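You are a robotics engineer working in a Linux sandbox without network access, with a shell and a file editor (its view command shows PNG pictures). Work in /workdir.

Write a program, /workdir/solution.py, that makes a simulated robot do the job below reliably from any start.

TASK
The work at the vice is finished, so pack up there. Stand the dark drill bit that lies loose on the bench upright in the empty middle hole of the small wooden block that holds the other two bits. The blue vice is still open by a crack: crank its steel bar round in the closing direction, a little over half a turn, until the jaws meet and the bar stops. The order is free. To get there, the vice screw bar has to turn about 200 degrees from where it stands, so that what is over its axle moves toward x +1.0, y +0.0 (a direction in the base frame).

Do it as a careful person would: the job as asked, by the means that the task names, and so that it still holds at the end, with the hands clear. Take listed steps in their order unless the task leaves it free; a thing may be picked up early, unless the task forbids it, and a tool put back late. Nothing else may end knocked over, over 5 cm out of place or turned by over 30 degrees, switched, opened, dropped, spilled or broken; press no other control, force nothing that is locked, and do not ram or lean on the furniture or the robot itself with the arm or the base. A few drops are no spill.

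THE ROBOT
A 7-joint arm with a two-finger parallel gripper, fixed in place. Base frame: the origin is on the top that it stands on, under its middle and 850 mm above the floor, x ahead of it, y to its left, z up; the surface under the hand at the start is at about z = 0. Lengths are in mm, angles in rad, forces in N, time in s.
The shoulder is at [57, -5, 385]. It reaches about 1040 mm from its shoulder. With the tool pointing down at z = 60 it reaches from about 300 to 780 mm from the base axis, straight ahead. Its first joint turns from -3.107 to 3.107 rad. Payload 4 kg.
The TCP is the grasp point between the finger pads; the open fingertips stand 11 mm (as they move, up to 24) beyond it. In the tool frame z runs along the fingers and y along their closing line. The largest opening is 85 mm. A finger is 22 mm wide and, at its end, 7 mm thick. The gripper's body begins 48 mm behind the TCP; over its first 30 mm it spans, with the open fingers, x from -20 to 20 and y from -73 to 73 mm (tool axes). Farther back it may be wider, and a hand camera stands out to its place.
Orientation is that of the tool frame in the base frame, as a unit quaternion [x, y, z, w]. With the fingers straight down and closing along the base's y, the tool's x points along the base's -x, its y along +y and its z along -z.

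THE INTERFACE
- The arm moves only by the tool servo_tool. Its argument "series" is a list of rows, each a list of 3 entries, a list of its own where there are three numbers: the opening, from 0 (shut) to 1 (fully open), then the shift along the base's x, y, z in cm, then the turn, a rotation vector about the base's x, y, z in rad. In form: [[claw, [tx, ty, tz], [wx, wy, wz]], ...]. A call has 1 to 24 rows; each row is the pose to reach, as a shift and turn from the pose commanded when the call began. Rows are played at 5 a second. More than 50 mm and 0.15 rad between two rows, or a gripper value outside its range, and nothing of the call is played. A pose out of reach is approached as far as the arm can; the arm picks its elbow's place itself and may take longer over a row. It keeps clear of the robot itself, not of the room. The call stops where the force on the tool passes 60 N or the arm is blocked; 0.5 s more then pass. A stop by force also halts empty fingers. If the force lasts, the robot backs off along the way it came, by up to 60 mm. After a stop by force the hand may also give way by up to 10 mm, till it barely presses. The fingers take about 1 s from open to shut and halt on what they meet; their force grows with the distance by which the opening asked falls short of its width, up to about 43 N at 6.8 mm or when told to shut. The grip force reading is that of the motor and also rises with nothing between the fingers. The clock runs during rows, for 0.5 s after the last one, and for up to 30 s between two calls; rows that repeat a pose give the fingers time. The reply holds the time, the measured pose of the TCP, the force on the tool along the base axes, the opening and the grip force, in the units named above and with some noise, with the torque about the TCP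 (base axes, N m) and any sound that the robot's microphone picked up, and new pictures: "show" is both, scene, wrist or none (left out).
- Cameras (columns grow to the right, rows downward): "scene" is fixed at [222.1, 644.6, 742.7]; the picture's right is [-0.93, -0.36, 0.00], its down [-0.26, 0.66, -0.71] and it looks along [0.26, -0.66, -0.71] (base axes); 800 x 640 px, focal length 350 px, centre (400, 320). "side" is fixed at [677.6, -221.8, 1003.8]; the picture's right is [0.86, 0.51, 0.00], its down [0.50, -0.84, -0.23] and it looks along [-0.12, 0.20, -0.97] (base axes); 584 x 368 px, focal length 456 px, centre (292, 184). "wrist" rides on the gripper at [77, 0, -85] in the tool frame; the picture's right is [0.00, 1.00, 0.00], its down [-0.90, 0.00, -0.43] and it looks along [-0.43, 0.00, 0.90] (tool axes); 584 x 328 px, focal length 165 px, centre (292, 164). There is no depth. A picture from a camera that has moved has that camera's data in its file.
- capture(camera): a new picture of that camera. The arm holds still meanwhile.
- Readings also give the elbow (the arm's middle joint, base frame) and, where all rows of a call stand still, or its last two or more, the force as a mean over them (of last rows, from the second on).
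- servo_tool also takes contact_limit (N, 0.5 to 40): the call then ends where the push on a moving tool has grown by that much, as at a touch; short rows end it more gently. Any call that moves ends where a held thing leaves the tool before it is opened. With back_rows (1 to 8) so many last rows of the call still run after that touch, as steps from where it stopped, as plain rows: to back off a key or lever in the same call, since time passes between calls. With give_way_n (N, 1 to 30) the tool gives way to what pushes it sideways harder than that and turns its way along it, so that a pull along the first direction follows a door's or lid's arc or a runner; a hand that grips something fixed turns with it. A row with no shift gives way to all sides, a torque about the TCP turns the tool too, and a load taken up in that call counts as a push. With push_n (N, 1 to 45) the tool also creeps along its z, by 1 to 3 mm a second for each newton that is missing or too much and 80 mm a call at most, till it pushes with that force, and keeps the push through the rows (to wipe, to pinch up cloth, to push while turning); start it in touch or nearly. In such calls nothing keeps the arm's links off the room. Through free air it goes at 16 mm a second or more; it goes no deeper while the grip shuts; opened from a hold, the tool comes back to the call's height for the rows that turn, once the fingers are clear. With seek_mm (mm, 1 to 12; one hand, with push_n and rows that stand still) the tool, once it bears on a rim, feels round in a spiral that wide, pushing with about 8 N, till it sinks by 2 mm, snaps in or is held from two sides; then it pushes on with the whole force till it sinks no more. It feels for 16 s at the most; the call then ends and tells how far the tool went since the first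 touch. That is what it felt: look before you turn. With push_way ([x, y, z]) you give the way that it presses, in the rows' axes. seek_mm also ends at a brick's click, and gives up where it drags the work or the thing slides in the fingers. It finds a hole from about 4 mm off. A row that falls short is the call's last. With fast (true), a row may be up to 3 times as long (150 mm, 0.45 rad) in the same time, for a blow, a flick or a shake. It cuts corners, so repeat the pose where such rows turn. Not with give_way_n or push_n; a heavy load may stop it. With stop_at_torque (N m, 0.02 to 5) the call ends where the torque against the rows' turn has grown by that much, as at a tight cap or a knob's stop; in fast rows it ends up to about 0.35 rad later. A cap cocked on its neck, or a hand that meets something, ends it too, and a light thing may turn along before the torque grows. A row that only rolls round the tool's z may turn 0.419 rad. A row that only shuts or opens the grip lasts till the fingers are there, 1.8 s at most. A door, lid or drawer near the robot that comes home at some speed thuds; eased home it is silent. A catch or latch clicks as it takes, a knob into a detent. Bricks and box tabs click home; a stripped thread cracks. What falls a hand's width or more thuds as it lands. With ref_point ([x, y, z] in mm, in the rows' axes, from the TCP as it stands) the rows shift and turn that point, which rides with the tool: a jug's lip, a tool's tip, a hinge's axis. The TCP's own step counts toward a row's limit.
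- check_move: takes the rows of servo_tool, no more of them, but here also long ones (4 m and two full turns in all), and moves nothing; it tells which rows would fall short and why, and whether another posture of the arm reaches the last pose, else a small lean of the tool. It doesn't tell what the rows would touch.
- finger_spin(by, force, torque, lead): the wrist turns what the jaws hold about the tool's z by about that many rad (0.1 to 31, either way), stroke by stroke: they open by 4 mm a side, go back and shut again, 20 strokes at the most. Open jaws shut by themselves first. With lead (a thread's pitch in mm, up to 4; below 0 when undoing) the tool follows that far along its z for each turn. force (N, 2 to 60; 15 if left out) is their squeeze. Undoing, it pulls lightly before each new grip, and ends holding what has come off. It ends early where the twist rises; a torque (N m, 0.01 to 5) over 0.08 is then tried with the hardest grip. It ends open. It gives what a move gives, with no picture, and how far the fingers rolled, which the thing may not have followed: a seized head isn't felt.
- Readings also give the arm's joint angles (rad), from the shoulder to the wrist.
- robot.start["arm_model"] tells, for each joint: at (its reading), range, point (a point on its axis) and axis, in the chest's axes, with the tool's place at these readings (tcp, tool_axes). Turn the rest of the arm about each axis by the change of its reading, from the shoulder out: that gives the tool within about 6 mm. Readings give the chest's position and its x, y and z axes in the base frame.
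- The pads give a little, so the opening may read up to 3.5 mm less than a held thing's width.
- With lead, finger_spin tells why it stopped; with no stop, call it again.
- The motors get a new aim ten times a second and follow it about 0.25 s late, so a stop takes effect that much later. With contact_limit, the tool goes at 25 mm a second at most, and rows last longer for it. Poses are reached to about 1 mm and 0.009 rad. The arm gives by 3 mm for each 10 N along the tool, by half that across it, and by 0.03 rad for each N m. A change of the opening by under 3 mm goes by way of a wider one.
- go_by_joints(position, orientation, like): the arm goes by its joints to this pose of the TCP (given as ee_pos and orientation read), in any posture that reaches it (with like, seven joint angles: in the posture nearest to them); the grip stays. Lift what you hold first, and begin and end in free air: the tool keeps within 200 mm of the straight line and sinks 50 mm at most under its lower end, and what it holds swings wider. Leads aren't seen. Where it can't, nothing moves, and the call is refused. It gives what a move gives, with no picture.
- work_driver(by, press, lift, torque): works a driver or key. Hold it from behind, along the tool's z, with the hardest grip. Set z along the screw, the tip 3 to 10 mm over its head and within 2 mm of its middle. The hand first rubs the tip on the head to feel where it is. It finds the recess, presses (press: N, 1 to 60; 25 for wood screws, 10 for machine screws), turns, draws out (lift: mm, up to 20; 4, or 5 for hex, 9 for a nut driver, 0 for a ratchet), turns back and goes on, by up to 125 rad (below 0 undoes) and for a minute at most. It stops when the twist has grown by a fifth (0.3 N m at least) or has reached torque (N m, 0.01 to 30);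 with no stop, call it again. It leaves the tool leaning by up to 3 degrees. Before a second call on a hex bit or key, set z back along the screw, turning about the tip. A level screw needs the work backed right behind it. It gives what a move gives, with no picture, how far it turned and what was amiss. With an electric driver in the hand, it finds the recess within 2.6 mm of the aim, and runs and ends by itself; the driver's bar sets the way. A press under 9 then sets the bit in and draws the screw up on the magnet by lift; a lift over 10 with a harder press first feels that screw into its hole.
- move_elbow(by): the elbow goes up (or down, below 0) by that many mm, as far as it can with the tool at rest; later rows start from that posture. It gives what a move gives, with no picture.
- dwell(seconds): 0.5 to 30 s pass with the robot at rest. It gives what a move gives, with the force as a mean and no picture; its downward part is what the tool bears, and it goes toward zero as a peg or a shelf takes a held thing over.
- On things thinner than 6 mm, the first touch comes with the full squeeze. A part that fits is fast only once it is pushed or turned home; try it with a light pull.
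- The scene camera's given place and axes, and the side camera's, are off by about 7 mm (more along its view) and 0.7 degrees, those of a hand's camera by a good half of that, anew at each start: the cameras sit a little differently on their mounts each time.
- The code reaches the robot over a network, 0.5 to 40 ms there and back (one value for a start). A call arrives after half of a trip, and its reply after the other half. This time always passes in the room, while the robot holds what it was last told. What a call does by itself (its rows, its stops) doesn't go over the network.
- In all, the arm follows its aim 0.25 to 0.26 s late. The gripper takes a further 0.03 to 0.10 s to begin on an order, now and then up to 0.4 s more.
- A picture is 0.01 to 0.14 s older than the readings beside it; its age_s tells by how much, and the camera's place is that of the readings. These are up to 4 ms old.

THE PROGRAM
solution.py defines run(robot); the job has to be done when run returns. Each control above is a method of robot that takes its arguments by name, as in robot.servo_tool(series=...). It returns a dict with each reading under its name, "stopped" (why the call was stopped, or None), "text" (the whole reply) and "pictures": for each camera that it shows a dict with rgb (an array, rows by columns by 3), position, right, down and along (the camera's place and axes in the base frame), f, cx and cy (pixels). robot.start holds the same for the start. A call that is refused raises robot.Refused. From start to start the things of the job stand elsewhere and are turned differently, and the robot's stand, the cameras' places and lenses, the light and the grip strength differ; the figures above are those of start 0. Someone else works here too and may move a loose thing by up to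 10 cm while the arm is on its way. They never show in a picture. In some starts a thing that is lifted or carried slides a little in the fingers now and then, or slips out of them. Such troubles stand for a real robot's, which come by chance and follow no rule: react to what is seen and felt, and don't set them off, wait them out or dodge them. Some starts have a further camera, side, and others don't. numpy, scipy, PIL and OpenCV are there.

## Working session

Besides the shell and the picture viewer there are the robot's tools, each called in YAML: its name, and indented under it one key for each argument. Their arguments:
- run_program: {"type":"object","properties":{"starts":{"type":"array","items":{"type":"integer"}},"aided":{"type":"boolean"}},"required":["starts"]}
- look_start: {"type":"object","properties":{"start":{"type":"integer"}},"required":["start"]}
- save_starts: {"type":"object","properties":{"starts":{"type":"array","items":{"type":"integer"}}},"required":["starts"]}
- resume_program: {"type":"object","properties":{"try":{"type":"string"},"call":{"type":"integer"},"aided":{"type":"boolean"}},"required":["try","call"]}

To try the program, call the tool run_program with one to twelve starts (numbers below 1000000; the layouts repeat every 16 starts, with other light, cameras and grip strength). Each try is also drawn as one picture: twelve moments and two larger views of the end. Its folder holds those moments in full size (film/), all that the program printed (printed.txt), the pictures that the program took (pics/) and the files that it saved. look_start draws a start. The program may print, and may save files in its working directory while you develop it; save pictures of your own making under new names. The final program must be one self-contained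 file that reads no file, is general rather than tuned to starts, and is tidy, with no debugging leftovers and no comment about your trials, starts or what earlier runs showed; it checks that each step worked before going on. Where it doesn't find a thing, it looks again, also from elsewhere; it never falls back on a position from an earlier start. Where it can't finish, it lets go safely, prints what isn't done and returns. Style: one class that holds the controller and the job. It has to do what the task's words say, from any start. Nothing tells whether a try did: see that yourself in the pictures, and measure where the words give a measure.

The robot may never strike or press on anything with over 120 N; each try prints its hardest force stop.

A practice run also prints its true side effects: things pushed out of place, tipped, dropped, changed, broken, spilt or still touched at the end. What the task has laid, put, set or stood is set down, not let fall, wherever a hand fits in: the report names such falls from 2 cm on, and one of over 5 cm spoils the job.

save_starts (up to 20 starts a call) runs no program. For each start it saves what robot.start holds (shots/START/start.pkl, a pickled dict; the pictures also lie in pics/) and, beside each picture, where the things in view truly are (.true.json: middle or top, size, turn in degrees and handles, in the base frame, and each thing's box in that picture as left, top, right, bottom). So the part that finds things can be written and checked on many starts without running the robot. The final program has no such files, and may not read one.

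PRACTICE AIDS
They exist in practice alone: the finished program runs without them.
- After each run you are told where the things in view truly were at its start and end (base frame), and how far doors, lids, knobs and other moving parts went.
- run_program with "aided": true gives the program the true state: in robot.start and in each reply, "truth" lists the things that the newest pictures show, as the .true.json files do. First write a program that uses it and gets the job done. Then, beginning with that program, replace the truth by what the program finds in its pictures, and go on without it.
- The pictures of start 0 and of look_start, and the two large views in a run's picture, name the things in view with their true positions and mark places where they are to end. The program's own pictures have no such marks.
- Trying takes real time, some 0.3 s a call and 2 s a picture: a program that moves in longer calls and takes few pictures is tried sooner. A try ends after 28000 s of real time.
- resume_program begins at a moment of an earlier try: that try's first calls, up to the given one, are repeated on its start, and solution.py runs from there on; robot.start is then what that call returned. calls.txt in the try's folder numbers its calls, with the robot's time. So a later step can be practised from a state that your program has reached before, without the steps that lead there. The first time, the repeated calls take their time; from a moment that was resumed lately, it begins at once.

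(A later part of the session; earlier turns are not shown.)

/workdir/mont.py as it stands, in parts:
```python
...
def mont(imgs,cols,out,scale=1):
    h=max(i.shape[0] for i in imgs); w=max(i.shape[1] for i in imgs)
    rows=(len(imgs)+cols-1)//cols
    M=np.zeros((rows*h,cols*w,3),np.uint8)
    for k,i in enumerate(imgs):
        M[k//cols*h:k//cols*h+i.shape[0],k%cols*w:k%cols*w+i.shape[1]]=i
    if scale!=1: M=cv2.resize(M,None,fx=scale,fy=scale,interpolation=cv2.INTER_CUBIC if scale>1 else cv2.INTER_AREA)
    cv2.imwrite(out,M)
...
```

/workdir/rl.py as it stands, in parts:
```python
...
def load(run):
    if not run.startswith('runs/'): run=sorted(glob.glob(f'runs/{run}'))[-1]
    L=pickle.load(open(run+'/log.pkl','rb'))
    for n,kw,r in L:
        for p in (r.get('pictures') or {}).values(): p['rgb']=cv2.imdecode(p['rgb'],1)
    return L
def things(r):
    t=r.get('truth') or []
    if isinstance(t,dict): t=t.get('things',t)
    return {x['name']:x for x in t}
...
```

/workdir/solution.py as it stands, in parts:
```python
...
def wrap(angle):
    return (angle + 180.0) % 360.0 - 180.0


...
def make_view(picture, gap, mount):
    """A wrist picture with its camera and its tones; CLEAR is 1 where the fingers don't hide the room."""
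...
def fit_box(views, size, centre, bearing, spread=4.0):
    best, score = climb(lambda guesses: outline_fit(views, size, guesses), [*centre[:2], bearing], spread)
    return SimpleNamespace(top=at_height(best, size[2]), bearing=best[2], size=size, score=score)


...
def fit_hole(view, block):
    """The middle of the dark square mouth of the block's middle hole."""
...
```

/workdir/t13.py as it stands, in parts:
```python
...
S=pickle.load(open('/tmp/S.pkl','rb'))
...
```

```bash
cd /workdir && cat p3b.py; cat wrap.py xdrop.py rl.py sn.py pv.py
```

```text
    # ------------------------------------------------------------ the vice

    def find_vice(self):
        """The bar's hub, plane and angle, sought at both ends of the blue body."""
        blue = find_blue(self.views)
        if blue is None:
            return None
        axle = np.cross(UP, CLOSING_WAY)
        for way in np.sign((blue - BENCH[0]) @ axle) * np.array([1.0, -1.0]):
            hub, views = at_height(blue, 45.0) + way * 145.0 * axle, []
            for _ in range(2):
                views += self.look_at_bar(hub, way)
                bars = find_rods(views, BAR, hub, 130.0, np.arange(-40.0, 135.0, 7.0))
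                if not bars or bars[0].score < 0.3:
                    break
                hub = bars[0].centre
            else:
                bearing = bearing_of(CLOSING_WAY)
                if abs(bars[0].axis @ CLOSING_WAY) > 0.7:
                    bearing = bearing_of(bars[0].axis * np.sign(bars[0].axis @ CLOSING_WAY))
                angle = np.degrees(np.arctan2(bars[0].axis[2], bars[0].axis @ direction(bearing)))
                return SimpleNamespace(hub=hub, bearing=bearing, side=way, angle=angle, turned=0.0)
        return None

    def look_at_bar(self, hub, side):
        offsets = [(110.0, 70.0 * side, 240.0), (50.0, 0.0, 240.0), (100.0, -110.0 * side, 210.0)]
        return self.look_at(hub, bearing_of(CLOSING_WAY) + 180.0, offsets)

    def ball_pose(self, angle):
        """The pose of the pads round the ball at this angle, leaning away from the vice's jaw."""
        vice = self.vice
        tilt = np.interp(angle, [60.0, 200.0, 235.0], [-32.0, -38.0, -45.0])
        return make_pose(vice.hub + BAR_ARM * direction(vice.bearing, angle), vice.bearing + 180.0, tilt)

    def ball_angle(self):
        arm = self.pose_of(BALL)[:3] - self.vice.hub
        return (np.degrees(np.arctan2(arm[2], arm @ direction(self.vice.bearing))) + 60.0) % 360.0 - 60.0

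    def crank(self):
        """Take a ball of the bar over the top as far as the hand has room; gives the turn, and whether the bar stopped."""
        start = LAST_ANGLE + 10.0 + (self.vice.angle - LAST_ANGLE - 10.0) % 180.0
        grip = self.ball_pose(start)
        self.set_gap(BALL_GAP)
        before = tcp_pose(grip, BALL + [0.0, 0.0, 50.0])
        if not (self.travel(raised(before, SAFE_HEIGHT - before[2])) and self.move(before)):
            raise Setback("the vice's bar is out of reach")
        try:
            if self.touch(grip, BALL, limit=6.0, step=6.0):
                raise Setback("something is in the way of the vice's bar")
            self.set_gap(BALL_WIDTH - 3.5)
            stops = []
            while self.ball_angle() > LAST_ANGLE + 2.0 and len(stops) < 8:
                if self.gap < BALL_WIDTH - 2.5:
                    break
                if not self.turn_ball(max(self.ball_angle() - 25.0, LAST_ANGLE)):
                    stops.append(self.ball_angle())
                    if len(stops) > 1 and stops[-2] - stops[-1] < 2.0:
                        return start - stops[-1], True
            return start - self.ball_angle(), False
        finally:
            self.set_gap(BALL_GAP)
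            self.move(self.pose_of(BALL), point=BALL + [0.0, 0.0, 50.0])
            self.rise(SAFE_HEIGHT)

    def turn_ball(self, goal):
        """One piece of the arc, easing off whatever force doesn't act along it."""
        self.hold_still(3)
        angle, force = self.ball_angle(), np.array(self.state["wrist_force"])
        along = direction(self.vice.bearing, angle - 90.0)
        shift = self.pose_of(BALL)[:3] - self.ball_pose(angle)[:3] + 0.15 * (force - along * (force @ along))
        arc = [tcp_pose(self.ball_pose(a) + np.r_[shift, 0.0, 0.0], BALL) for a in np.linspace(angle, goal, 9)[1:]]
        return self.follow(np.array(arc), contact_limit=12.0)

    def close_vice(self):
        """One stroke of the bar; tells whether the vice is shut after it."""
        self.vice = vice = self.vice or self.sight(self.find_vice)
        if vice is None:
            raise Setback("the vice's bar isn't to be seen")
        felt, stopped = self.crank()
        vice.hub, angle = refit_bar(self.look_at_bar(vice.hub, vice.side), vice)
        turn = (vice.angle - angle + 15.0) % 180.0 - 15.0
        vice.angle, vice.turned = angle, vice.turned + turn
        return stopped and abs(turn - felt) < 10.0 and vice.turned > CLOSING_TURN - 25.0

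    # ------------------------------------------------------------ finding the bit

    def loose_bits(self, views, centre, reach):
        """Likely places of the loose bit, best first."""
        rods = find_rods(views, BIT, at_height(centre, 10.0), reach, np.arange(3.0, 70.0, 5.0), count=6)
        return [rod for rod in rods if rod.score > 0.25 and rod.centre[2] > -5.0 and abs(pitch_of(rod.axis)) < 50.0]

    def examine(self, guess):
        """The bit as close views from both sides of it show it, if it lies near a guess."""
        for _ in range(3):
            heading = bearing_of(guess.axis)
            heading = min((heading, heading + 180.0), key=lambda h: abs(wrap(h - bearing_of(guess.centre) - 150.0)))
            views = self.look_at(guess.centre, heading, [(-30.0, 50.0, 200.0), (-30.0, -50.0, 200.0)])
            rods = self.loose_bits(views, guess.centre, 140.0)
            if not rods:
                return None
            near = np.linalg.norm(rods[0].centre - guess.centre) < 25.0 and abs(rods[0].axis @ guess.axis) > 0.85
            guess = rods[0]
            if near:
                return tell_ends(views, guess)
        return None

    def find_bit(self):
        """The loose bit: where it is expected, round about there, or anywhere on the bench."""
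        def guesses():
            if self.expected is not None:
                if self.expected.axis is not None:
                    yield self.expected
                place = self.expected.centre
                offsets = [(0.0, 90.0, 270.0), (-110.0, 0.0, 270.0), (0.0, -90.0, 270.0), (70.0, 0.0, 270.0)]
                yield from self.loose_bits(self.look_at(place, bearing_of(place) + 130.0, offsets), place, 260.0)[:2]
            else:
                yield from self.loose_bits(self.views, BENCH[0], BENCH[2])[:3]
            for camera_poses in SURVEYS[::-1]:
                self.survey(camera_poses)
                yield from self.loose_bits(self.views, BENCH[0], BENCH[2])[:3]

        for guess in guesses():
            self.set_gap(BIT_GAP)
            bit = self.examine(guess)
            if bit is not None and bit.score > 0.48:
                return rested(bit)
        raise Setback("the loose bit isn't to be seen")

    # ------------------------------------------------------------ laying the bit ready

    def find_offcut(self):
        if self.offcut is not None:
            views = self.look_at(self.offcut.top, bearing_of(self.offcut.top) + 120.0, [(-30.0, 60.0, 260.0), (-30.0, -60.0, 260.0)])
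            self.offcut = find_box(views, OFFCUT, self.offcut.top, 260.0)
        return self.offcut

    def choose_rest(self, bit):
        """Where on an edge of the offcut the bit is to lie, and the way its tip is to point."""
        offcut, choices = self.offcut, []
        for bearing in (offcut.bearing + 90.0, offcut.bearing - 90.0):
            for along in (-45.0, 45.0):
                edge = offcut.top + direction(bearing) * OFFCUT[1] / 2.0 + along * direction(offcut.bearing)
                taking = make_pose(edge + 24.0 * direction(bearing) + 50.0 * UP, bearing, TAKING_TILT)
                cost = max(self.overlap([taking], point=PADS) + 25.0, 0.0) + 0.1 * np.linalg.norm(edge - bit.centre)
                cost += 0.3 * max(220.0 - np.linalg.norm(taking[:3] + 100.0 * direction(bearing) - self.block.top), 0.0)
                choices.append((cost, edge + (OVERHANG - BIT_LENGTH / 2.0) * direction(bearing) + BIT_RADIUS * UP, bearing))
        return min(choices, key=lambda choice: choice[0])[1:]

    def choose_pinch(self, bit):
        """The pose of the fingertips round the bit that has most room, with the bit across the fingers."""
        choices = []
        pitch = pitch_of(bit.axis)
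        for way in (1, -1):
            heading = bearing_of(way * bit.axis)
            for along in (0.0, 15.0, -15.0, 30.0, -30.0):
                pose = make_pose(bit.centre + along * bit.axis, heading, way * np.clip(pitch, -40.0, 40.0))
                points = swept([tcp_pose(pose, TIPS)], hand_points(BIT_GAP + 6.0))
                cost = np.maximum(self.ground(points) - points[..., 2] - 4.0, 0.0).sum() / 5.0 + 0.1 * abs(along - 10.0)
                cost += max(abs(pose[3] - bearing_of(pose) - 170.0) - 100.0, 0.0) / 4.0
                choices.append((cost, pose, way, along, way * pitch))
        return min(choices, key=lambda choice: choice[0])[1:]

    def make_room(self, pinch):
        """Come down on the bit's free side, and with the back of a finger ease away what stands on its other."""
        aside = direction(pinch[3] + 90.0)
        left, right = (self.ground(pinch[:3] + way * np.outer(np.arange(6.0, 27.0, 4.0), aside)).mean() for way in (1, -1))
        free = np.r_[aside if left < right else -aside, 0.0, 0.0]
        for shift in (12.0, 24.0, -12.0):
            self.move(raised(self.pose_of(TIPS), 15.0), raised(pinch + shift * free, 55.0), point=TIPS)
            if not self.touch(raised(pinch + shift * free, 9.0), TIPS, limit=5.0, step=6.0):
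                self.touch(raised(pinch - 3.0 * np.sign(shift) * free, 9.0), TIPS, limit=15.0)
                self.move(raised(pinch, 9.0), point=TIPS)
                return

    def lay_ready(self, bit):
        """Pinch the bit from above and lay it on the offcut with its tip over the edge."""
        centre, bearing = self.choose_rest(bit)
        pinch, way, along, slope = self.choose_pinch(bit)
        laying = make_pose(centre + along * direction(bearing), bearing + 90.0 * (1 - way), pinch[4] - slope)
        self.expected = bit
        self.set_gap(BIT_GAP)
        if not self.travel(tcp_pose(raised(pinch, 55.0), TIPS)):
            raise Setback("the bit is out of reach")
        if self.touch(raised(pinch, 7.0), TIPS, limit=5.0, step=6.0):
            self.make_room(pinch)
            raise Setback("there was no room for the fingers round the bit")
        self.settle(raised(pinch, 7.0), TIPS)
        self.touch(raised(pinch, -7.0), TIPS, step=2.0)
        self.set_gap(0.0)
        self.check_hold()
        held = self.axes.T @ (bit.centre + along * bit.axis - self.pos) * [0.0, 0.0, 1.0]
        load = [held + self.axes.T @ bit.axis * (s - along) for s in np.linspace(-55.0, 55.0, 12)]
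        here = self.pose_of(held)
        z = max(here[2] + 15.0, CARRY_HEIGHT)
        z += max(self.overlap([raised(here, z - here[2]), raised(laying, z - laying[2])], load, held) + 10.0, 0.0)
        self.move(raised(here, z - here[2]), raised(laying, z - laying[2]), raised(laying, 12.0), point=held, step=20.0)
        self.check_hold()
        self.touch(raised(laying, -4.0), held, step=2.0)
        self.set_gap(BIT_GAP)
        self.move(raised(self.pose_of(), 30.0))
        self.expected = SimpleNamespace(centre=centre, axis=direction(bearing))

    # ------------------------------------------------------------ standing the bit in its hole

    def take_by_tip(self, bit):
        """Grip the overhanging tip with the tilted hand, deep between the pads."""
        axis = unit(at_height(bit.axis, 0.0))
        centre = at_height(bit.centre, OFFCUT[2] + BIT_RADIUS)
        reach = BIT_LENGTH / 2.0 - min(overhang(bit, self.offcut) - 22.0, 14.0)
        self.rest = make_pose(centre + reach * axis, bearing_of(axis), TAKING_TILT)
        self.expected = bit
        self.set_gap(BIT_GAP)
        if not self.travel(tcp_pose(raised(self.rest, 45.0), PADS)):
            raise Setback("the bit's tip is out of reach")
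        if self.touch(self.rest, PADS, limit=4.0, step=5.0):
            raise Setback("something is in the way of the bit's tip")
        self.settle(self.rest, PADS)
        self.set_gap(0.0)
        self.check_hold()
        self.foot = self.axes.T @ (centre - axis * BIT_LENGTH / 2.0 - self.pos) * [1.0, 0.0, 1.0]

    def upright_tilt(self):
        x, _, z = self.foot - PADS
        return np.degrees(np.arctan2(x, z))

    def beside_hole(self, heading):
        """The pose of the foot just over the block's top, where it doesn't hide the middle hole."""
        aside = direction(heading + 90.0)
        place = self.block.top - 12.0 * aside * np.sign(aside @ direction(self.block.bearing)) + 15.0 * UP
        return np.r_[place, heading, self.upright_tilt()]

    def route_to(self, beside):
        """Poses of the foot that lead to the block's side, clear of its two bits."""
        here, normal = self.pose_of(self.foot), direction(self.block.bearing + 90.0)
        before = np.r_[self.block.top + 45.0 * normal * np.sign((here[:3] - self.block.top) @ normal), beside[3:]]
        z = max(self.ground(np.linspace(here[:3], before[:3], 60)).max() + 15.0, CARRY_HEIGHT, here[2])
        low = max(self.ground(np.linspace(before[:3], beside[:3], 9)).max() + 15.0, CARRY_HEIGHT)
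        return [raised(here, z - here[2]), np.r_[here[:2], z, beside[3:]], raised(before, z - before[2]),
                raised(before, min(low, z) - before[2])]

    def choose_heading(self):
        """A heading for the insertion that is within reach and doesn't lean the hand over the taller bit."""
        block, choices = self.block, []
        azimuth = bearing_of(block.top)
        for turn in np.r_[20.0:101.0:10.0, -20.0:-101.0:-10.0]:
            for heading in azimuth + (block.bearing + turn - azimuth) % 360.0 + np.array([-360.0, 0.0, 360.0]):
                seated = np.r_[block.top - HOLE_DEPTH * UP, heading, self.upright_tilt()]
                body = swept([tcp_pose(seated, self.foot)], hand_points(BIT_GAP))
                cost = max((height_under(self.terrain, body) - body[..., 2]).max() + 20.0, 0.0)
                cost += 0.3 * abs(abs(turn) - 75.0) + 0.2 * abs(abs(heading - azimuth - 180.0) - 90.0)
                cost += 2.0 * max(overreach(seated, self.foot) + 15.0, 0.0) + 0.02 * abs(heading - self.heading)
                if abs(heading - azimuth - 180.0) < 230.0:
                    choices.append((cost, seated))
        for _, seated in sorted(choices, key=lambda choice: choice[0]):
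            beside = self.beside_hole(seated[3])
            if self.reaches(*self.route_to(beside), beside, seated, point=self.foot):
                return seated[3]
        raise Setback("the bit block is out of reach")

    def carry(self, *goals):
        """Move the upright bit's foot low over the bench."""
        done = self.move(*goals, point=self.foot, step=25.0)
        self.check_hold()
        if not done:
            raise Setback("the way with the bit is blocked")

    def bring_to_block(self):
        """Swing the bit upright and take it to just over the block, beside the hole; gives that pose."""
        here = self.pose_of(self.foot)
        lifted = raised(here, CARRY_HEIGHT - here[2])
        self.carry(lifted, np.r_[lifted[:4], self.upright_tilt()])
        for _ in range(3):
            block, beside = self.block, self.beside_hole(self.choose_heading())
            self.carry(*self.route_to(beside))
            blocked = self.touch(beside, self.foot, limit=4.0, step=5.0)
            self.check_hold()
            seen_block = fit_box([self.look()], BLOCK, block.top, block.bearing)
            if not blocked and seen_block.score > 0.15 and np.linalg.norm(seen_block.top - block.top) < 5.0:
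                return beside
            self.find_block_again()
        raise Setback("the bit block isn't where it was seen")

    def find_block_again(self):
        """With the bit in the hand, look for the block from above the other bits."""
        here, views = self.pose_of(self.foot), []
        self.carry(raised(here, STANDING_TOP + 25.0 - here[2]))
        for left in (-60.0, 60.0):
            place = at_height(self.block.top + left * direction(here[3] + 90.0), STANDING_TOP + 25.0)
            self.carry(np.r_[place, here[3], 5.0])
            views.append(self.look())
        self.carry(np.r_[self.pose_of(self.foot)[:4], here[4]])
        self.note_block(views, self.block.top, 220.0)

    def aim_at_hole(self, beside):
        """Stand the bit on the block and see its foot and the hole together; gives the foot's pose in the mouth."""
        felt = self.touch(raised(beside, -25.0), self.foot, step=2.0)
        view = self.look()
        self.check_hold()
        if not felt:
            raise Setback("the block's top wasn't felt")
        foot = fit_foot(view, at_height(self.pose_of(self.foot), BLOCK[2]), self.pose_of(PADS)[:3])
        self.foot = self.axes.T @ (foot - self.pos)
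        self.block = fit_box([view], BLOCK, self.block.top, self.block.bearing, spread=2.0)
        self.block.top = fit_hole(view, self.block)
        return np.r_[self.block.top, beside[3], self.upright_tilt()]

    def depth(self):
        return BLOCK[2] - self.pose_of(self.foot)[2]

    def probe(self, mouth):
        """Lower the foot lightly at one place, and tell whether it went down the hole."""
        self.carry(raised(self.pose_of(self.foot), self.depth() + 2.5), raised(mouth, 2.5))
        self.touch(raised(mouth, -6.0), self.foot, limit=2.0, step=1.5)
        for _ in range(3):
            if 3.0 < self.depth() < HOLE_DEPTH - 2.5:
                self.touch(raised(self.pose_of(self.foot), self.depth() - HOLE_DEPTH - 3.0), self.foot, limit=4.0)
        return self.depth() > HOLE_DEPTH / 2.0

    def insert(self):
        """Put the bit into the middle hole, down to its floor, and let go."""
        beside = self.bring_to_block()
        for _ in range(5):
            mouth = self.aim_at_hole(beside)
            if any(self.probe(mouth + [x, y, 0.0, 0.0, 0.0]) for x, y in PROBES):
                self.set_gap(BIT_GAP)
                self.move(self.pose_of(PADS), point=PADS + [0.0, 0.0, 60.0], step=15.0)
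                self.expected, self.foot = SimpleNamespace(centre=at_height(self.block.top, 10.0), axis=None), None
                return
            beside = self.beside_hole(beside[3])
            self.carry(raised(self.pose_of(self.foot), self.depth() + 5.0), beside)
        raise Setback("the bit doesn't go into the hole")

    def check_block(self):
        """Look at the block from close by; tells whether a bit stands in its middle hole."""
        if self.block is None:
            return None
        for _ in range(3):
            place = self.block.top
            views = self.look_at(place, bearing_of(place) + 170.0, [(50.0, 55.0, 250.0), (50.0, -55.0, 250.0)])
            if not self.note_block(views, place, 220.0):
                break
            if np.linalg.norm(self.block.top - place) < 15.0:
                return all(hole_filled(view, self.block) for view in views)
        return None

    def stand_bit(self):
        """One step toward the bit standing in its hole; tells whether it stands there."""
        self.set_gap(BIT_GAP)
        stands = self.sight(self.check_block)
        if stands is None:
            raise Setback("the bit block isn't to be seen")
        if not stands:
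            if self.sight(self.find_offcut) is None:
                raise Setback("there is nothing to lay the bit on")
            bit = self.find_bit()
            if 28.0 < overhang(bit, self.offcut) < 46.0:
                self.take_by_tip(bit)
                self.insert()
            else:
                self.lay_ready(bit)
        return stands

    # ------------------------------------------------------------ the whole job

    def let_go(self):
        """Set down the bit if it is still held, and lift the open hand clear."""
        if self.holds_bit() and self.foot is not None:
            here = self.pose_of(self.foot)
            lying = raised(self.rest, 20.0) + np.r_[attitude(*self.rest[3:]) @ (self.foot - PADS), 0.0, 0.0]
            high = max(here[2], STANDING_TOP + 10.0)
            self.move(raised(here, high - here[2]), np.r_[lying[:2], high, lying[3], here[4]],
                      np.r_[lying[:4], here[4]], lying, point=self.foot, step=25.0)
            self.touch(raised(self.rest, -3.0), PADS)
        elif self.holds_bit():
            self.touch(raised(self.pose_of(TIPS), -self.pose_of(TIPS)[2] - 3.0), TIPS, step=5.0)
        self.foot = None
        if self.gap < BIT_GAP - 2.0:
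            self.set_gap(BIT_GAP)
        self.rise(SAFE_HEIGHT)

    def persist(self, step, seconds):
        """Repeat a step, for some time at most, until it tells that its part of the job is done."""
        deadline, setbacks = self.state["t"] + seconds, 0
        while self.state["t"] < deadline and setbacks < 20:
            try:
                if step():
                    return True
            except (Setback, self.robot.Refused) as trouble:
                print(f"Trying again: {trouble}.")
                setbacks += 1
                self.let_go()
        return False

    def run(self):
        self.survey(SURVEYS[0])
        shut = self.persist(self.close_vice, VICE_PATIENCE)
        stands = self.persist(self.stand_bit, BIT_PATIENCE)
        self.let_go()
        print("The vice is shut." if shut else "Not done: the vice isn't shut.")
        print("The bit stands in its hole." if stands else "Not done: the bit doesn't stand in its hole.")


def run(robot):
    PackUp(robot).run()


# ======== dev wrapper
import pickle as _pickle, traceback as _tb, time as _time
def _pack(r):
    r=dict(r)
    if r.get('pictures'):
        r['pictures']={k:dict(p,rgb=cv2.imencode('.png',np.asarray(p['rgb']))[1]) for k,p in r['pictures'].items() if k=='wrist'}
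    return r
class _Logged:
    def __init__(s,robot):
        s.robot=robot; s.start=robot.start; s.Refused=robot.Refused; s.log=[('start',{},_pack(robot.start))]
    def __getattr__(s,name):
        def call(**kw):
            try: r=getattr(s.robot,name)(**kw)
            except s.Refused as e:
                s.log.append((name,kw,{'refused':str(e)})); note('REFUSED',name,str(e)[:200]); raise
            s.log.append((name,kw,_pack(r))); return r
        return call
_notes=[]
def note(*a): _notes.append(' '.join(str(np.round(x,2)) if isinstance(x,(np.ndarray,float)) else str(x) for x in a))
def _short(x):
    if isinstance(x,SimpleNamespace): return '{'+' '.join(f'{k}={_short(v)}' for k,v in vars(x).items() if k in('top','bearing','score','centre','axis','hub','angle','turned'))+'}'
    if isinstance(x,(list,tuple)): return '['+' '.join(_short(v) for v in x[:4])+']'
    if isinstance(x,np.ndarray): return '('+','.join('%.1f'%v if abs(v)>1 else '%.2f'%v for v in x.ravel()[:6])+')'
    if isinstance(x,(float,np.floating)): return '%.2f'%x
    return str(x)
_job=[None]
def _truth(j):
    t=j.state.get('truth') or []
    return ' '.join(f"T:{x['centre']} {x['yaw']} {x['tilt']}" if 'bit' in x['name'] else f"V:{x['now']}" for x in t if x['name'] in('medium drill bit','vice screw bar'))
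def _trace(f,name):
    def g(*a,**k):
        if a and isinstance(a[0],PackUp): _job[0]=a[0]
        try: r=f(*a,**k); return r
        except Exception as e: r='!'+repr(e)[:80]; raise
        except BaseException: r='END'; raise
        finally:
            j=_job[0]; s=j.state if j else {}
            extra=f" | p{_short(j.pose_of())} g{s['finger_gap']} F{s['wrist_force']} q6={s['joint angles'][5]:.1f} {(s.get('stopped') or '')[:30]} {_truth(j)}" if a and isinstance(a[0],PackUp) else ''
            note(f"#{len(j.robot.log)-1 if j and hasattr(j.robot,'log') and isinstance(j.robot,_Logged) else ''}",name,_short(r),extra)
    return g
for _n in 'unwind find_vice turn_ball crank close_vice loose_bits examine choose_rest choose_pinch make_room lay_ready take_by_tip choose_heading bring_to_block find_block_again aim_at_hole probe insert check_block let_go touch survey'.split():
    if hasattr(PackUp,_n): setattr(PackUp,_n,_trace(getattr(PackUp,_n),_n))
for _n in 'refit_bar fit_hole fit_foot overhang hole_filled standing_looks find_box calibrate'.split(): globals()[_n]=_trace(globals()[_n],_n)
_run=run
VICE_PATIENCE,BIT_PATIENCE=200.,800.
def run(robot):
    r=_Logged(robot)
    try: _run(r)
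    except Exception: print(_tb.format_exc()[-700:])
    finally:
        _pickle.dump(r.log,open('log.pkl','wb')); open('notes.txt','w').write('\n'.join(_notes)+'\n')

# dev: random drops
import random as _random
_follow=PackUp.follow
_D={'left':6,'at':None}
def _drop_follow(self,poses,**o):
    held=self.holds_bit()
    if not held: _D['at']=None
    if held and _D['left']>0:
        if _D['at'] is None:
            _D['at']=_random.randint(4,13) if self.foot is None and _random.random()<.5 else _random.randint(5,50) if self.foot is not None else 999
        if _D['at']<len(poses):
            _follow(self,poses[:_D['at']+1],**o); _D['left']-=1; _D['at']=None
            self.state=self.robot.servo_tool(series=[[0.16,[0,0,0],[0,0,0]]]*2+[[0,[0,0,0],[0,0,0]]]*2)
            note('DROP',_short(self.pose_of()),_truth(self)); return False
        _D['at']-=len(poses)
    return _follow(self,poses,**o)
PackUp.follow=_drop_follow
PackUp.close_vice=lambda self: True
import pickle,cv2,glob,numpy as np
def load(run):
    if not run.startswith('runs/'): run=sorted(glob.glob(f'runs/{run}'))[-1]
    L=pickle.load(open(run+'/log.pkl','rb'))
    for n,kw,r in L:
        for p in (r.get('pictures') or {}).values(): p['rgb']=cv2.imdecode(p['rgb'],1)
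    return L
def things(r):
    t=r.get('truth') or []
    if isinstance(t,dict): t=t.get('things',t)
    return {x['name']:x for x in t}
def shots(L): return [r for n,kw,r in L[1:] if r.get('pictures')]
class Refused(Exception): pass
class End(BaseException): pass
class Replay:
    Refused=Refused
    def __init__(s,L): s.L=L; s.start=L[0][2]; s.i=0
    def __getattr__(s,name):
        def call(**kw):
            s.i+=1
            if s.i>=len(s.L) or s.L[s.i][0]!=name: raise End(f'diverged at {s.i}')
            r=s.L[s.i][2]
            if 'refused' in r: raise Refused(r['refused'])
            return r
        return call
import sys,re,glob
f=sorted(glob.glob(f'runs/{sys.argv[1]}'))[-1]+'/notes.txt'
a=int(sys.argv[2]) if len(sys.argv)>2 else 0; b=int(sys.argv[3]) if len(sys.argv)>3 else 10**9
only=(sys.argv[4] if len(sys.argv)>4 else 'examine,lay_ready,take_by_tip,insert,make_room,find_block_again,survey').split(',')
def r0(m): return str(round(float(m[0]))) if abs(float(m[0]))>1.5 else m[0]
for l in open(f):
    m=re.match(r'#(\d+) (\w+)',l)
    if m: cur=int(m[1])
    if not a<=cur<=b or (m and m[2] not in only and only!=['all']): continue
    l=re.sub(r' V:\S+','',l) if not m or m[2] not in('turn_ball','crank','close_vice') else l
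    l=re.sub(r' F\[.*?\]','',l) if not m or m[2] not in('turn_ball','touch') else l
    if m and m[2] in('examine','loose_bits','choose_pinch'): l=re.sub(r'\| p.*?q6=\S+','',l)
    l=re.sub(r'stopped in row (\d+): the (\w+) \w* ?\w*',r'sr\1\2',l).replace('Setback','').replace("the bit isn't in the fingers",'lost').replace('centre=','').replace('axis=','').replace('score=','')
    l=re.sub(r'-?\d+\.\d+',r0,l); l=re.sub(r' +',' ',l)
    print(l.rstrip()[:190])
from rl import *
from solution import *
import re,sys
# pv.py run call... : crops round the true bit in the last picture(s) up to each call
run=sys.argv[1]; L=load(run); N=open(sorted(glob.glob(f'runs/{run}'))[-1]+'/notes.txt').read()
m=re.search(r'calibrate (\(.*?\))',N); mount=np.array(eval(m[1])) if m else np.zeros(6)
ims=[]
for c in sys.argv[2:]:
    for i in [i for i in range(int(c),0,-1) if L[i][2].get('pictures')][:2][::-1]:
        r=L[i][2]; v=make_view(r['pictures']['wrist'],r['finger_gap'],mount); b=things(r).get('medium drill bit')
        x,y=project(v,np.array(b['centre'])).astype(int) if b else (292,120)
        ims.append(cv2.resize(cv2.getRectSubPix(v.rgb.astype('uint8')[...,::-1],(180,140),(int(x),int(y))),None,fx=3,fy=3,interpolation=cv2.INTER_CUBIC))
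from mont import mont
mont(ims,2,'v/a.png')
```

```bash
cd /workdir; ls runs | tr '\n' ' '; cat ed.py mont.py fs.py xb.sh
```

```text
002_start0 003_start0 004_start0 005_start0 006_start14 006_start2 006_start3 006_start5 007_start2 007_start3 008_start2 008_start5 009_start1 009_start3 010_start0 011_start16 011_start19 012_start17 012_start18 012_start20 012_start21 012_start22 012_start23 012_start25 012_start27 012_start29 012_start30 013_start5 014_start5 015_start5 016_start0 016_start2 016_start3 016_start6 016_start7 016_start9 017_start1 017_start11 017_start2 017_start4 017_start7 018_start1 018_start10 018_start13 018_start15 018_start6 018_start8 def sub(f,a,b):
    s=open(f).read(); assert s.count(a)>=1,(f,a); open(f,'w').write(s.replace(a,b))
def between(f,a,b,new):
    s=open(f).read(); i=s.index(a); j=s.index(b,i); open(f,'w').write(s[:i]+new+s[j:])
import sys,cv2,numpy as np
def mont(imgs,cols,out,scale=1):
    h=max(i.shape[0] for i in imgs); w=max(i.shape[1] for i in imgs)
    rows=(len(imgs)+cols-1)//cols
    M=np.zeros((rows*h,cols*w,3),np.uint8)
    for k,i in enumerate(imgs):
        M[k//cols*h:k//cols*h+i.shape[0],k%cols*w:k%cols*w+i.shape[1]]=i
    if scale!=1: M=cv2.resize(M,None,fx=scale,fy=scale,interpolation=cv2.INTER_CUBIC if scale>1 else cv2.INTER_AREA)
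    cv2.imwrite(out,M)
if __name__=='__main__':
    mont([cv2.imread(f) for f in sys.argv[4:]],int(sys.argv[2]),sys.argv[1],float(sys.argv[3]))
from rl import *
import sys
for run in sys.argv[1:]:
    L=pickle.load(open(sorted(glob.glob(f'runs/{run}'))[-1]+'/log.pkl','rb'))
    for i,(n,kw,r) in enumerate(L):
        s=r.get('stopped')
        if s and 'contact_limit' not in kw and 'held thing' not in s:
            print(run,i,n,r['ee_pos'],r['orientation'],r['wrist_force'],np.round(r['joint angles'],1),s[:150])
#!/bin/sh
cd /workdir; cat p1_head.py p2a.py p2b.py p3a.py p3b.py > solution.py; echo "_job=[None]" >> solution.py; cat $1 >> solution.py; python3 -c "import solution"
```

```bash
cd /workdir && python3 sn.py 018_start10 0 400 bring_to_block,find_box,choose_heading,touch,let_go,find_block_again | head -50; cat t6.py t7.py
```

```text
#20 find_box {top=(500,-140,35) bearing=4 0.29}
#20 find_box {top=(531,-310,30) bearing=86 0.28}
#29 find_box {top=(531,-310,30) bearing=86 0.31}
#37 find_box {top=(500,-140,35) bearing=4 0.36}
#51 touch False | p(650,-12,33,93,0.08) g16 F[0.7, 0.1, -0.4] q6=0.8 T:[651, -28, 3] 180 90
#53 touch True | p(650,-12,24,93,-0.25) g16 F[0.3, 0.0, 0.7] q6=0.7 sr8force:[651, -28, 3] 180 90
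DROP (619,-33,79,93,-0.33) T:[622, -56, 3] -178 90
#58 let_go None | p(618,-34,200,93,-0.16) g16 q6=1.0 T:[622, -56, 3] -178 90
#67 find_box {top=(531,-310,30) bearing=87 0.31}
#75 find_box {top=(500,-140,35) bearing=4 0.36}
#105 touch False | p(621,-40,35,90,-0.00) g16 F[-0.3, 0.0, 0.1] q6=0.7 T:[622, -56, 3] -178 90
#107 touch True | p(622,-41,24,90,-0.16) g16 F[0.9, 1.3, 0.3] q6=0.7 sr8force:[622, -56, 3] -178 90
#110 touch True | p(542,-88,59,94,0.08) g6 F[-0.9, 0.1, 0.1] q6=0.5 sr9force:[542, -103, 38] -176 90
#121 find_box {top=(531,-310,30) bearing=86 0.31}
#129 find_box {top=(500,-140,35) bearing=4 0.34}
#143 touch False | p(539,-61,45,95,-50) g16 F[-0.5, -1.5, 0.2] q6=0.6 T:[542, -103, 38] -177 90
#147 choose_heading 206 | p(547,-155,148,95,40) g6 q6=1.4 T:[546, -147, 104] -107 0
DROP (537,-298,136,206,40) T:[531, -300, 77] -1.0 0
#151 touch True | p(537,-298,136,206,40) g6 F[-0.4, 0.1, 0.0] q6=2 T:[531, -300, 77] -1.0 0
#158 find_box {top=(531,-310,30) bearing=86 0.29}
#158 find_block_again None | p(563,-362,229,206,38) g6 q6=2 T:[557, -364, 169] 0.0 1
#160 choose_heading 216 | p(563,-362,229,206,38) g6 q6=2 T:[557, -364, 169] 0.0 1
DROP (534,-298,135,216,40) T:[528, -303, 77] 11 2
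#163 touch True | p(534,-298,135,216,40) g6 F[0.4, 0.4, 0.1] q6=1.4 T:[528, -303, 77] 11 2
#170 find_box {top=(531,-310,30) bearing=86 0.30}
#170 find_block_again None | p(572,-355,229,216,40) g6 q6=2 T:[566, -360, 171] 11 2
#172 choose_heading 216 | p(572,-355,229,216,40) g6 q6=2 T:[566, -360, 171] 11 2
DROP (577,-331,228,216,40) T:[571, -387, 3] 152 90
#174 bring_to_block !("lost") | p(577,-331,228,216,40) g0.0 q6=2 T:[571, -387, 3] 152 90
#175 let_go None | p(577,-331,228,216,40) g16 q6=2 T:[571, -387, 3] 152 90
#185 find_box {top=(531,-310,30) bearing=86 0.31}
#193 find_box {top=(500,-140,35) bearing=4 0.36}
#223 touch False | p(558,-411,34,62,0.20) g16 F[-0.6, 0.0, -1.0] q6=1.2 T:[571, -387, 3] 152 90
#224 touch True | p(559,-411,24,62,-0.20) g16 F[0.0, -0.7, 0.5] q6=1.2 sr7force:[571, -387, 3] 152 90
#229 touch True | p(540,-73,59,274,0.08) g5 F[0.2, 1.0, 0.8] q6=0.5 sr9force:[542, -100, 38] 5 91
#241 find_box {top=(531,-310,30) bearing=86 0.31}
#249 find_box {top=(500,-140,35) bearing=4 0.35}
#263 touch False | p(540,-57,45,93,-50) g16 F[0.2, 0.2, -0.2] q6=0.9 T:[542, -100, 38] 5 90
#266 choose_heading 206 | p(546,-152,146,94,40) g6 q6=2 T:[546, -145, 103] -63 1
DROP (547,-152,146,100,40) T:[546, -151, 38] -5 90
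#268 bring_to_block !("lost") | p(547,-152,146,100,40) g0.0 q6=2 T:[546, -151, 38] -5 90
#270 let_go None | p(546,-152,201,100,40) g16 q6=2 T:[546, -151, 38] -5 90
#279 find_box {top=(531,-310,30) bearing=86 0.31}
#287 find_box {top=(500,-140,35) bearing=4 0.36}
#317 touch False | p(546,-166,66,86,0.01) g16 F[-0.8, -0.1, 0.8] q6=0.9 T:[546, -151, 38] -5 90
#321 touch True | p(545,-167,59,87,0.00) g16 F[0.6, 0.5, 0.2] q6=0.9 sr7force:[546, -151, 38] -5 90
DROP (544,-143,81,142,-0.11) T:[530, -132, 38] 52 90
#326 let_go None | p(543,-143,200,142,-0.25) g16 q6=1.0 T:[530, -132, 38] 52 90
#335 find_box {top=(531,-310,30) bearing=86 0.31}
#343 find_box {top=(500,-140,35) bearing=4 0.36}
import pickle,time,sys
exec(open('p1_head.py').read()+open('p2a.py').read()+open('p2b.py').read())
np.set_printoptions(suppress=True,precision=1,linewidth=200)
D=pickle.load(open('/tmp/D.pkl','rb'))
for k,(V,T,m) in D.items():
    t=time.time(); o=k[4:]; c=np.array(T['medium drill bit']['centre'])
    R=find_rods(V[:9],BIT,np.array([600.,-250,10]),450,np.arange(3,60,5.))
    o+=' '.join(f" {r.guess-np.r_[c,0,0] if np.linalg.norm(r.centre-c)<30 else r.guess.round(0)} s{r.score:.2f}" for r in R[:2])
    R=find_rods(V[11:13],BIT,c+[30,30,7],180,np.arange(3,60,5.)); e=tell_ends(V[11:13],R[0])
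    print(o,'|',*[f"{r.guess-np.r_[c,0,0] if np.linalg.norm(r.centre-c)<30 else r.guess.round(0)} s{r.score:.2f}" for r in R[:2]],e and (e.centre-c,e.axis[1].round(),round(e.sure,1)))
import pickle,time,sys
exec(open('p1_head.py').read()+open('p2a.py').read()+open('p2b.py').read())
np.set_printoptions(suppress=True,precision=1,linewidth=200)
D=pickle.load(open('/tmp/D.pkl','rb'))
for k,(V,T,m) in D.items():
    t=time.time(); o=k[4:]; c=np.array(T['vice screw bar']['handles'][0])
    b=find_blue(V[:9])
    for W in (V[:9],V[13:16]):
        R=find_rods(W,BAR,at_height(b,45),280,np.arange(-30,130,7.),6)
        o+=' |'+' '.join(f" {r.guess-np.r_[c,0,0]} s{r.score:.2f}" for r in R[:2])
    print(o,round(time.time()-t,1))
```

```bash
cd /workdir && python3 sn.py 018_start10 400 2000 bring_to_block,choose_heading,let_go,find_block_again,aim_at_hole,insert | head -40; python3 - <<'E'
from rl import *
L=load('018_start10')
print(things(L[0][2]).keys())
for k,v in things(L[0][2]).items(): print(v)
E
```

```text
#418 choose_heading 216 | p(547,-160,150,94,41) g6 q6=2 T:[547, -153, 104] 162 1
#428 find_block_again None | p(572,-354,231,216,40) g6 q6=2 T:[566, -358, 185] -77 1
#429 choose_heading 216 | p(572,-354,231,216,40) g6 q6=2 T:[566, -358, 185] -77 1
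#438 find_block_again None | p(572,-354,233,216,40) g6 q6=2 T:[567, -357, 186] -76 1
#439 choose_heading 216 | p(572,-354,233,216,40) g6 q6=2 T:[567, -357, 186] -76 1
#448 find_block_again None | p(572,-354,233,216,41) g6 q6=2 T:[566, -358, 186] -77 1
#448 bring_to_block !("the bit block isn't where it was seen") | p(572,-354,233,216,41) g6 q6=2 T:[566, -358, 186] -77 1
#448 insert !("the bit block isn't where it was seen") | p(572,-354,233,216,41) g6 q6=2 T:[566, -358, 186] -77 1
#458 let_go None | p(539,-86,200,103,-43) g16 q6=0.7 T:[550, -128, 38] -168 90
#529 choose_heading 206 | p(548,-156,147,96,40) g6 q6=2 T:[547, -148, 103] 164 1
#539 find_block_again None | p(562,-362,229,206,39) g6 q6=2 T:[556, -365, 185] -86 2
#541 choose_heading 216 | p(562,-362,229,206,39) g6 q6=2 T:[556, -365, 185] -86 2
#550 find_block_again None | p(572,-354,229,216,39) g6 q6=2 T:[566, -358, 186] -77 1
#552 choose_heading 216 | p(572,-354,229,216,39) g6 q6=2 T:[566, -358, 186] -77 1
#561 find_block_again None | p(573,-354,229,216,39) g6 q6=2 T:[567, -359, 185] -76 1
#561 bring_to_block !("the bit block isn't where it was seen") | p(573,-354,229,216,39) g6 q6=2 T:[567, -359, 185] -76 1
#561 insert !("the bit block isn't where it was seen") | p(573,-354,229,216,39) g6 q6=2 T:[567, -359, 185] -76 1
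#571 let_go None | p(539,-86,199,105,-43) g16 q6=0.7 T:[549, -125, 38] -165 90
#646 choose_heading 206 | p(547,-156,147,94,40) g6 q6=1.5 T:[547, -149, 103] 162 1
#656 find_block_again None | p(562,-361,229,206,39) g6 q6=2 T:[556, -364, 185] -86 2
#658 choose_heading 216 | p(562,-361,229,206,39) g6 q6=2 T:[556, -364, 185] -86 2
#667 find_block_again None | p(572,-355,229,216,39) g6 q6=2 T:[566, -360, 185] -77 1
#669 choose_heading 216 | p(572,-355,229,216,39) g6 q6=2 T:[566, -360, 185] -77 1
#678 find_block_again None | p(572,-355,228,216,40) g6 q6=2 T:[566, -360, 184] -77 1
#678 bring_to_block !("the bit block isn't where it was seen") | p(572,-355,228,216,40) g6 q6=2 T:[566, -360, 184] -77 1
#678 insert !("the bit block isn't where it was seen") | p(572,-355,228,216,40) g6 q6=2 T:[566, -360, 184] -77 1
#688 let_go None | p(541,-88,201,104,-43) g16 q6=0.7 T:[551, -128, 38] -166 90
#767 choose_heading 206 | p(548,-156,148,95,40) g6 q6=1.5 T:[548, -149, 104] 162 1
#777 find_block_again None | p(562,-362,228,206,39) g6 q6=2 T:[556, -365, 185] -87 1
#779 choose_heading 216 | p(562,-362,228,206,39) g6 q6=2 T:[556, -365, 185] -87 1
#788 find_block_again None | p(573,-355,229,216,40) g6 q6=2 T:[567, -359, 186] -77 1
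#790 choose_heading 216 | p(573,-355,229,216,40) g6 q6=2 T:[567, -359, 186] -77 1
#799 find_block_again None | p(573,-356,230,216,40) g6 q6=2 T:[567, -360, 186] -77 0
#799 bring_to_block !("the bit block isn't where it was seen") | p(573,-356,230,216,40) g6 q6=2 T:[567, -360, 186] -77 0
#799 insert !("the bit block isn't where it was seen") | p(573,-356,230,216,40) g6 q6=2 T:[567, -360, 186] -77 0
#809 let_go None | p(540,-89,200,104,-43) g16 q6=0.7 T:[550, -129, 38] -166 90
#809 let_go None | p(540,-89,200,104,-43) g16 q6=0.7 T:[550, -129, 38] -166 90
dict_keys(['medium drill bit', 'bit block slot', 'vice screw bar', 'thick drill bit', 'marked pine block', 'drill bit block', 'cardboard box lid', 'wire wheel', 'timber batten', 'rusty steel plate'])
{'name': 'medium drill bit', 'centre': [651.0, -28.0, 3.0], 'size': [6.0, 6.0, 94.0], 'yaw': 180.0, 'tilt': 90, 'foot_top_z': [-1.0, 7.0]}
{'name': 'bit block slot', 'top': [531.0, -310.0, 7.0], 'size': [7.0, 7.0], 'yaw': -94.0}
{'name': 'vice screw bar', 'centre': [830.0, 198.0, 46.0], 'handles': [[830.0, 200.0, 46.0]], 'moves': 'turns', 'axis': [0.0, -1.0, 0.0], 'pivot': [830.0, 182.0, 46.0], 'now': 200.0, 'shut_open': [0.0, 200.0]}
{'name': 'thick drill bit', 'centre': [528.0, -352.0, 61.0], 'size': [8.0, 8.0, 106.0], 'yaw': -94.0, 'tilt': 0, 'foot_top_z': [8.0, 114.0]}
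{'name': 'marked pine block', 'centre': [500.0, -140.0, 18.0], 'size': [200.0, 90.0, 35.0], 'yaw': -176.0, 'tilt': 0, 'foot_top_z': [0.0, 35.0]}
{'name': 'drill bit block', 'centre': [531.0, -310.0, 15.0], 'size': [120.0, 40.0, 30.0], 'yaw': -94.0, 'tilt': 0, 'foot_top_z': [0.0, 30.0]}
{'name': 'cardboard box lid', 'centre': [265.0, -248.0, 76.0], 'size': [258.0, 219.0, 80.0], 'yaw': -175.0, 'tilt': 17, 'foot_top_z': [0.0, 152.0]}
{'name': 'wire wheel', 'centre': [700.0, -280.0, 25.0], 'size': [50.0, 50.0, 49.0], 'yaw': 180.0, 'tilt': 180, 'foot_top_z': [0.0, 49.0]}
{'name': 'timber batten', 'centre': [520.0, 50.0, 20.0], 'size': [260.0, 70.0, 40.0], 'yaw': -178.0, 'tilt': 0, 'foot_top_z': [0.0, 40.0]}
{'name': 'rusty steel plate', 'centre': [760.0, -160.0, 6.0], 'size': [120.0, 70.0, 12.0], 'yaw': 175.0, 'tilt': 0, 'foot_top_z': [0.0, 12.0]}
```

```bash
cd /workdir && cat > ds.py <<'E'
# dataset of logged pictures with truth
from rl import *
import re
_C={}
def mount_of(run):
    N=open(sorted(glob.glob(f'runs/{run}'))[-1]+'/notes.txt').read()
    m=re.search(r'calibrate (\(.*?\))',N); return np.array(eval(m[1])) if m else None
def raw(run):
    if run not in _C: _C[run]=pickle.load(open(sorted(glob.glob(f'runs/{run}'))[-1]+'/log.pkl','rb'))
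    return _C[run]
def view(S,run,i):
    r=raw(run)[i][2]; p=dict(r['pictures']['wrist']); p['rgb']=cv2.imdecode(p['rgb'],1)
    return S.make_view(p,r['finger_gap'],mount_of(run))
def pics(run): return [i for i,(n,kw,r) in enumerate(raw(run)) if i and r.get('pictures')]
RUNS=[d[5:] for d in sorted(glob.glob('runs/01[6-9]_*')+glob.glob('runs/0[2-9][0-9]_*')) if glob.glob(d+'/log.pkl') and mount_of(d[5:]) is not None]
E
cat > t15.py <<'E'
from ds import *
import solution as S
from mont import mont
ims=[]
for run in RUNS:
    L=raw(run); n=0
    for i in pics(run):
        r=L[i][2]
        if 3.5<r['finger_gap']<8.5 and r['ee_pos'][2]<145:
            v=view(S,run,i); T=things(r); b=T.get('drill bit block')
            if not b: print(run,i,'no block'); continue
            top=np.array(b['centre'])+[0,0,15]
            f=S.fit_box([v],S.BLOCK,top,b['yaw'])
            blk=S.SimpleNamespace(top=top,bearing=b['yaw']); h=S.fit_hole(v,blk)
            print(run,i,round(r['ee_pos'][2]),np.round(f.top-top,1)[:2],round(S.wrap(2*(f.bearing-b['yaw']))/2,1),round(f.score,2),np.round(h-top,1)[:2])
            n+=1
            if n==1: ims.append(v.rgb.astype('uint8')[20:260,150:434,::-1].copy())
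            if n>3: break
mont(ims,5,'v/a.png')
E
python3 t15.py
```

```text
016_start0 266 133 [0.2 0.3] 0.2 0.18 [0.  0.4]
016_start0 268 121 [0.3 0.4] -0.1 0.16 [0.1 0.6]
016_start3 508 139 [-0.6 -1.3] 0.3 0.21 [-0.4 -1. ]
016_start3 510 126 [-0.4 -1.1] 0.2 0.2 [-0.4 -0.5]
016_start6 205 133 [-0.4 -1.2] 0.0 0.23 [-0.3 -0.4]
016_start6 207 120 [-0.3 -1.2] -0.0 0.22 [ 0.1 -0.1]
016_start9 201 134 [-0.6 -1.3] 0.1 0.22 [-0.7 -0.4]
016_start9 203 120 [-0.6 -1. ] 0.2 0.2 [-0.6 -0.4]
017_start1 189 132 [-0.1  1.1] -0.2 0.28 [-0.3  0.6]
017_start1 191 121 [-0.2  1.1] 0.1 0.27 [-0.5  0.5]
017_start11 190 133 [0.4 0.5] -0.3 0.18 [0.  0.9]
017_start11 192 120 [0.7 0.3] 0.2 0.18 [0.6 0.5]
017_start2 195 134 [-0.1 -0.7] 0.5 0.24 [ 0.2 -0.3]
017_start2 197 118 [-0.2 -0.7] 0.2 0.22 [0. 0.]
017_start7 195 134 [ 1. -1.] 0.3 0.18 [ 0.5 -0.2]
017_start7 197 120 [ 1.2 -1. ] -0.0 0.17 [ 0.1 -0.4]
018_start1 388 134 [-0.1  1.1] -0.3 0.27 [-0.2  0.8]
018_start1 391 121 [0.  1.1] -0.3 0.27 [-0.2  0.6]
018_start10 152 136 [-1.6  0.2] 0.0 0.13 [ 0.2 -0.1]
018_start10 164 135 [-2.1 -0.5] 1.3 0.13 [ 0.5 -0.3]
018_start10 422 137 [-1.2 -0.5] 0.0 0.13 [-0.1 -0.1]
018_start10 432 137 [-1.2 -0.5] -0.0 0.13 [-0.5 -0.2]
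018_start13 812 134 [-1.7 -0.4] -0.0 0.23 [-0.3  0.2]
018_start13 814 123 [-2.  -0.5] 0.1 0.22 [-0.1 -0.1]
018_start6 400 138 [-0.3 -1.5] 0.4 0.22 [-0.3 -0.5]
018_start6 402 125 [-0.3 -1.4] 0.3 0.21 [-0.  -0.4]
```

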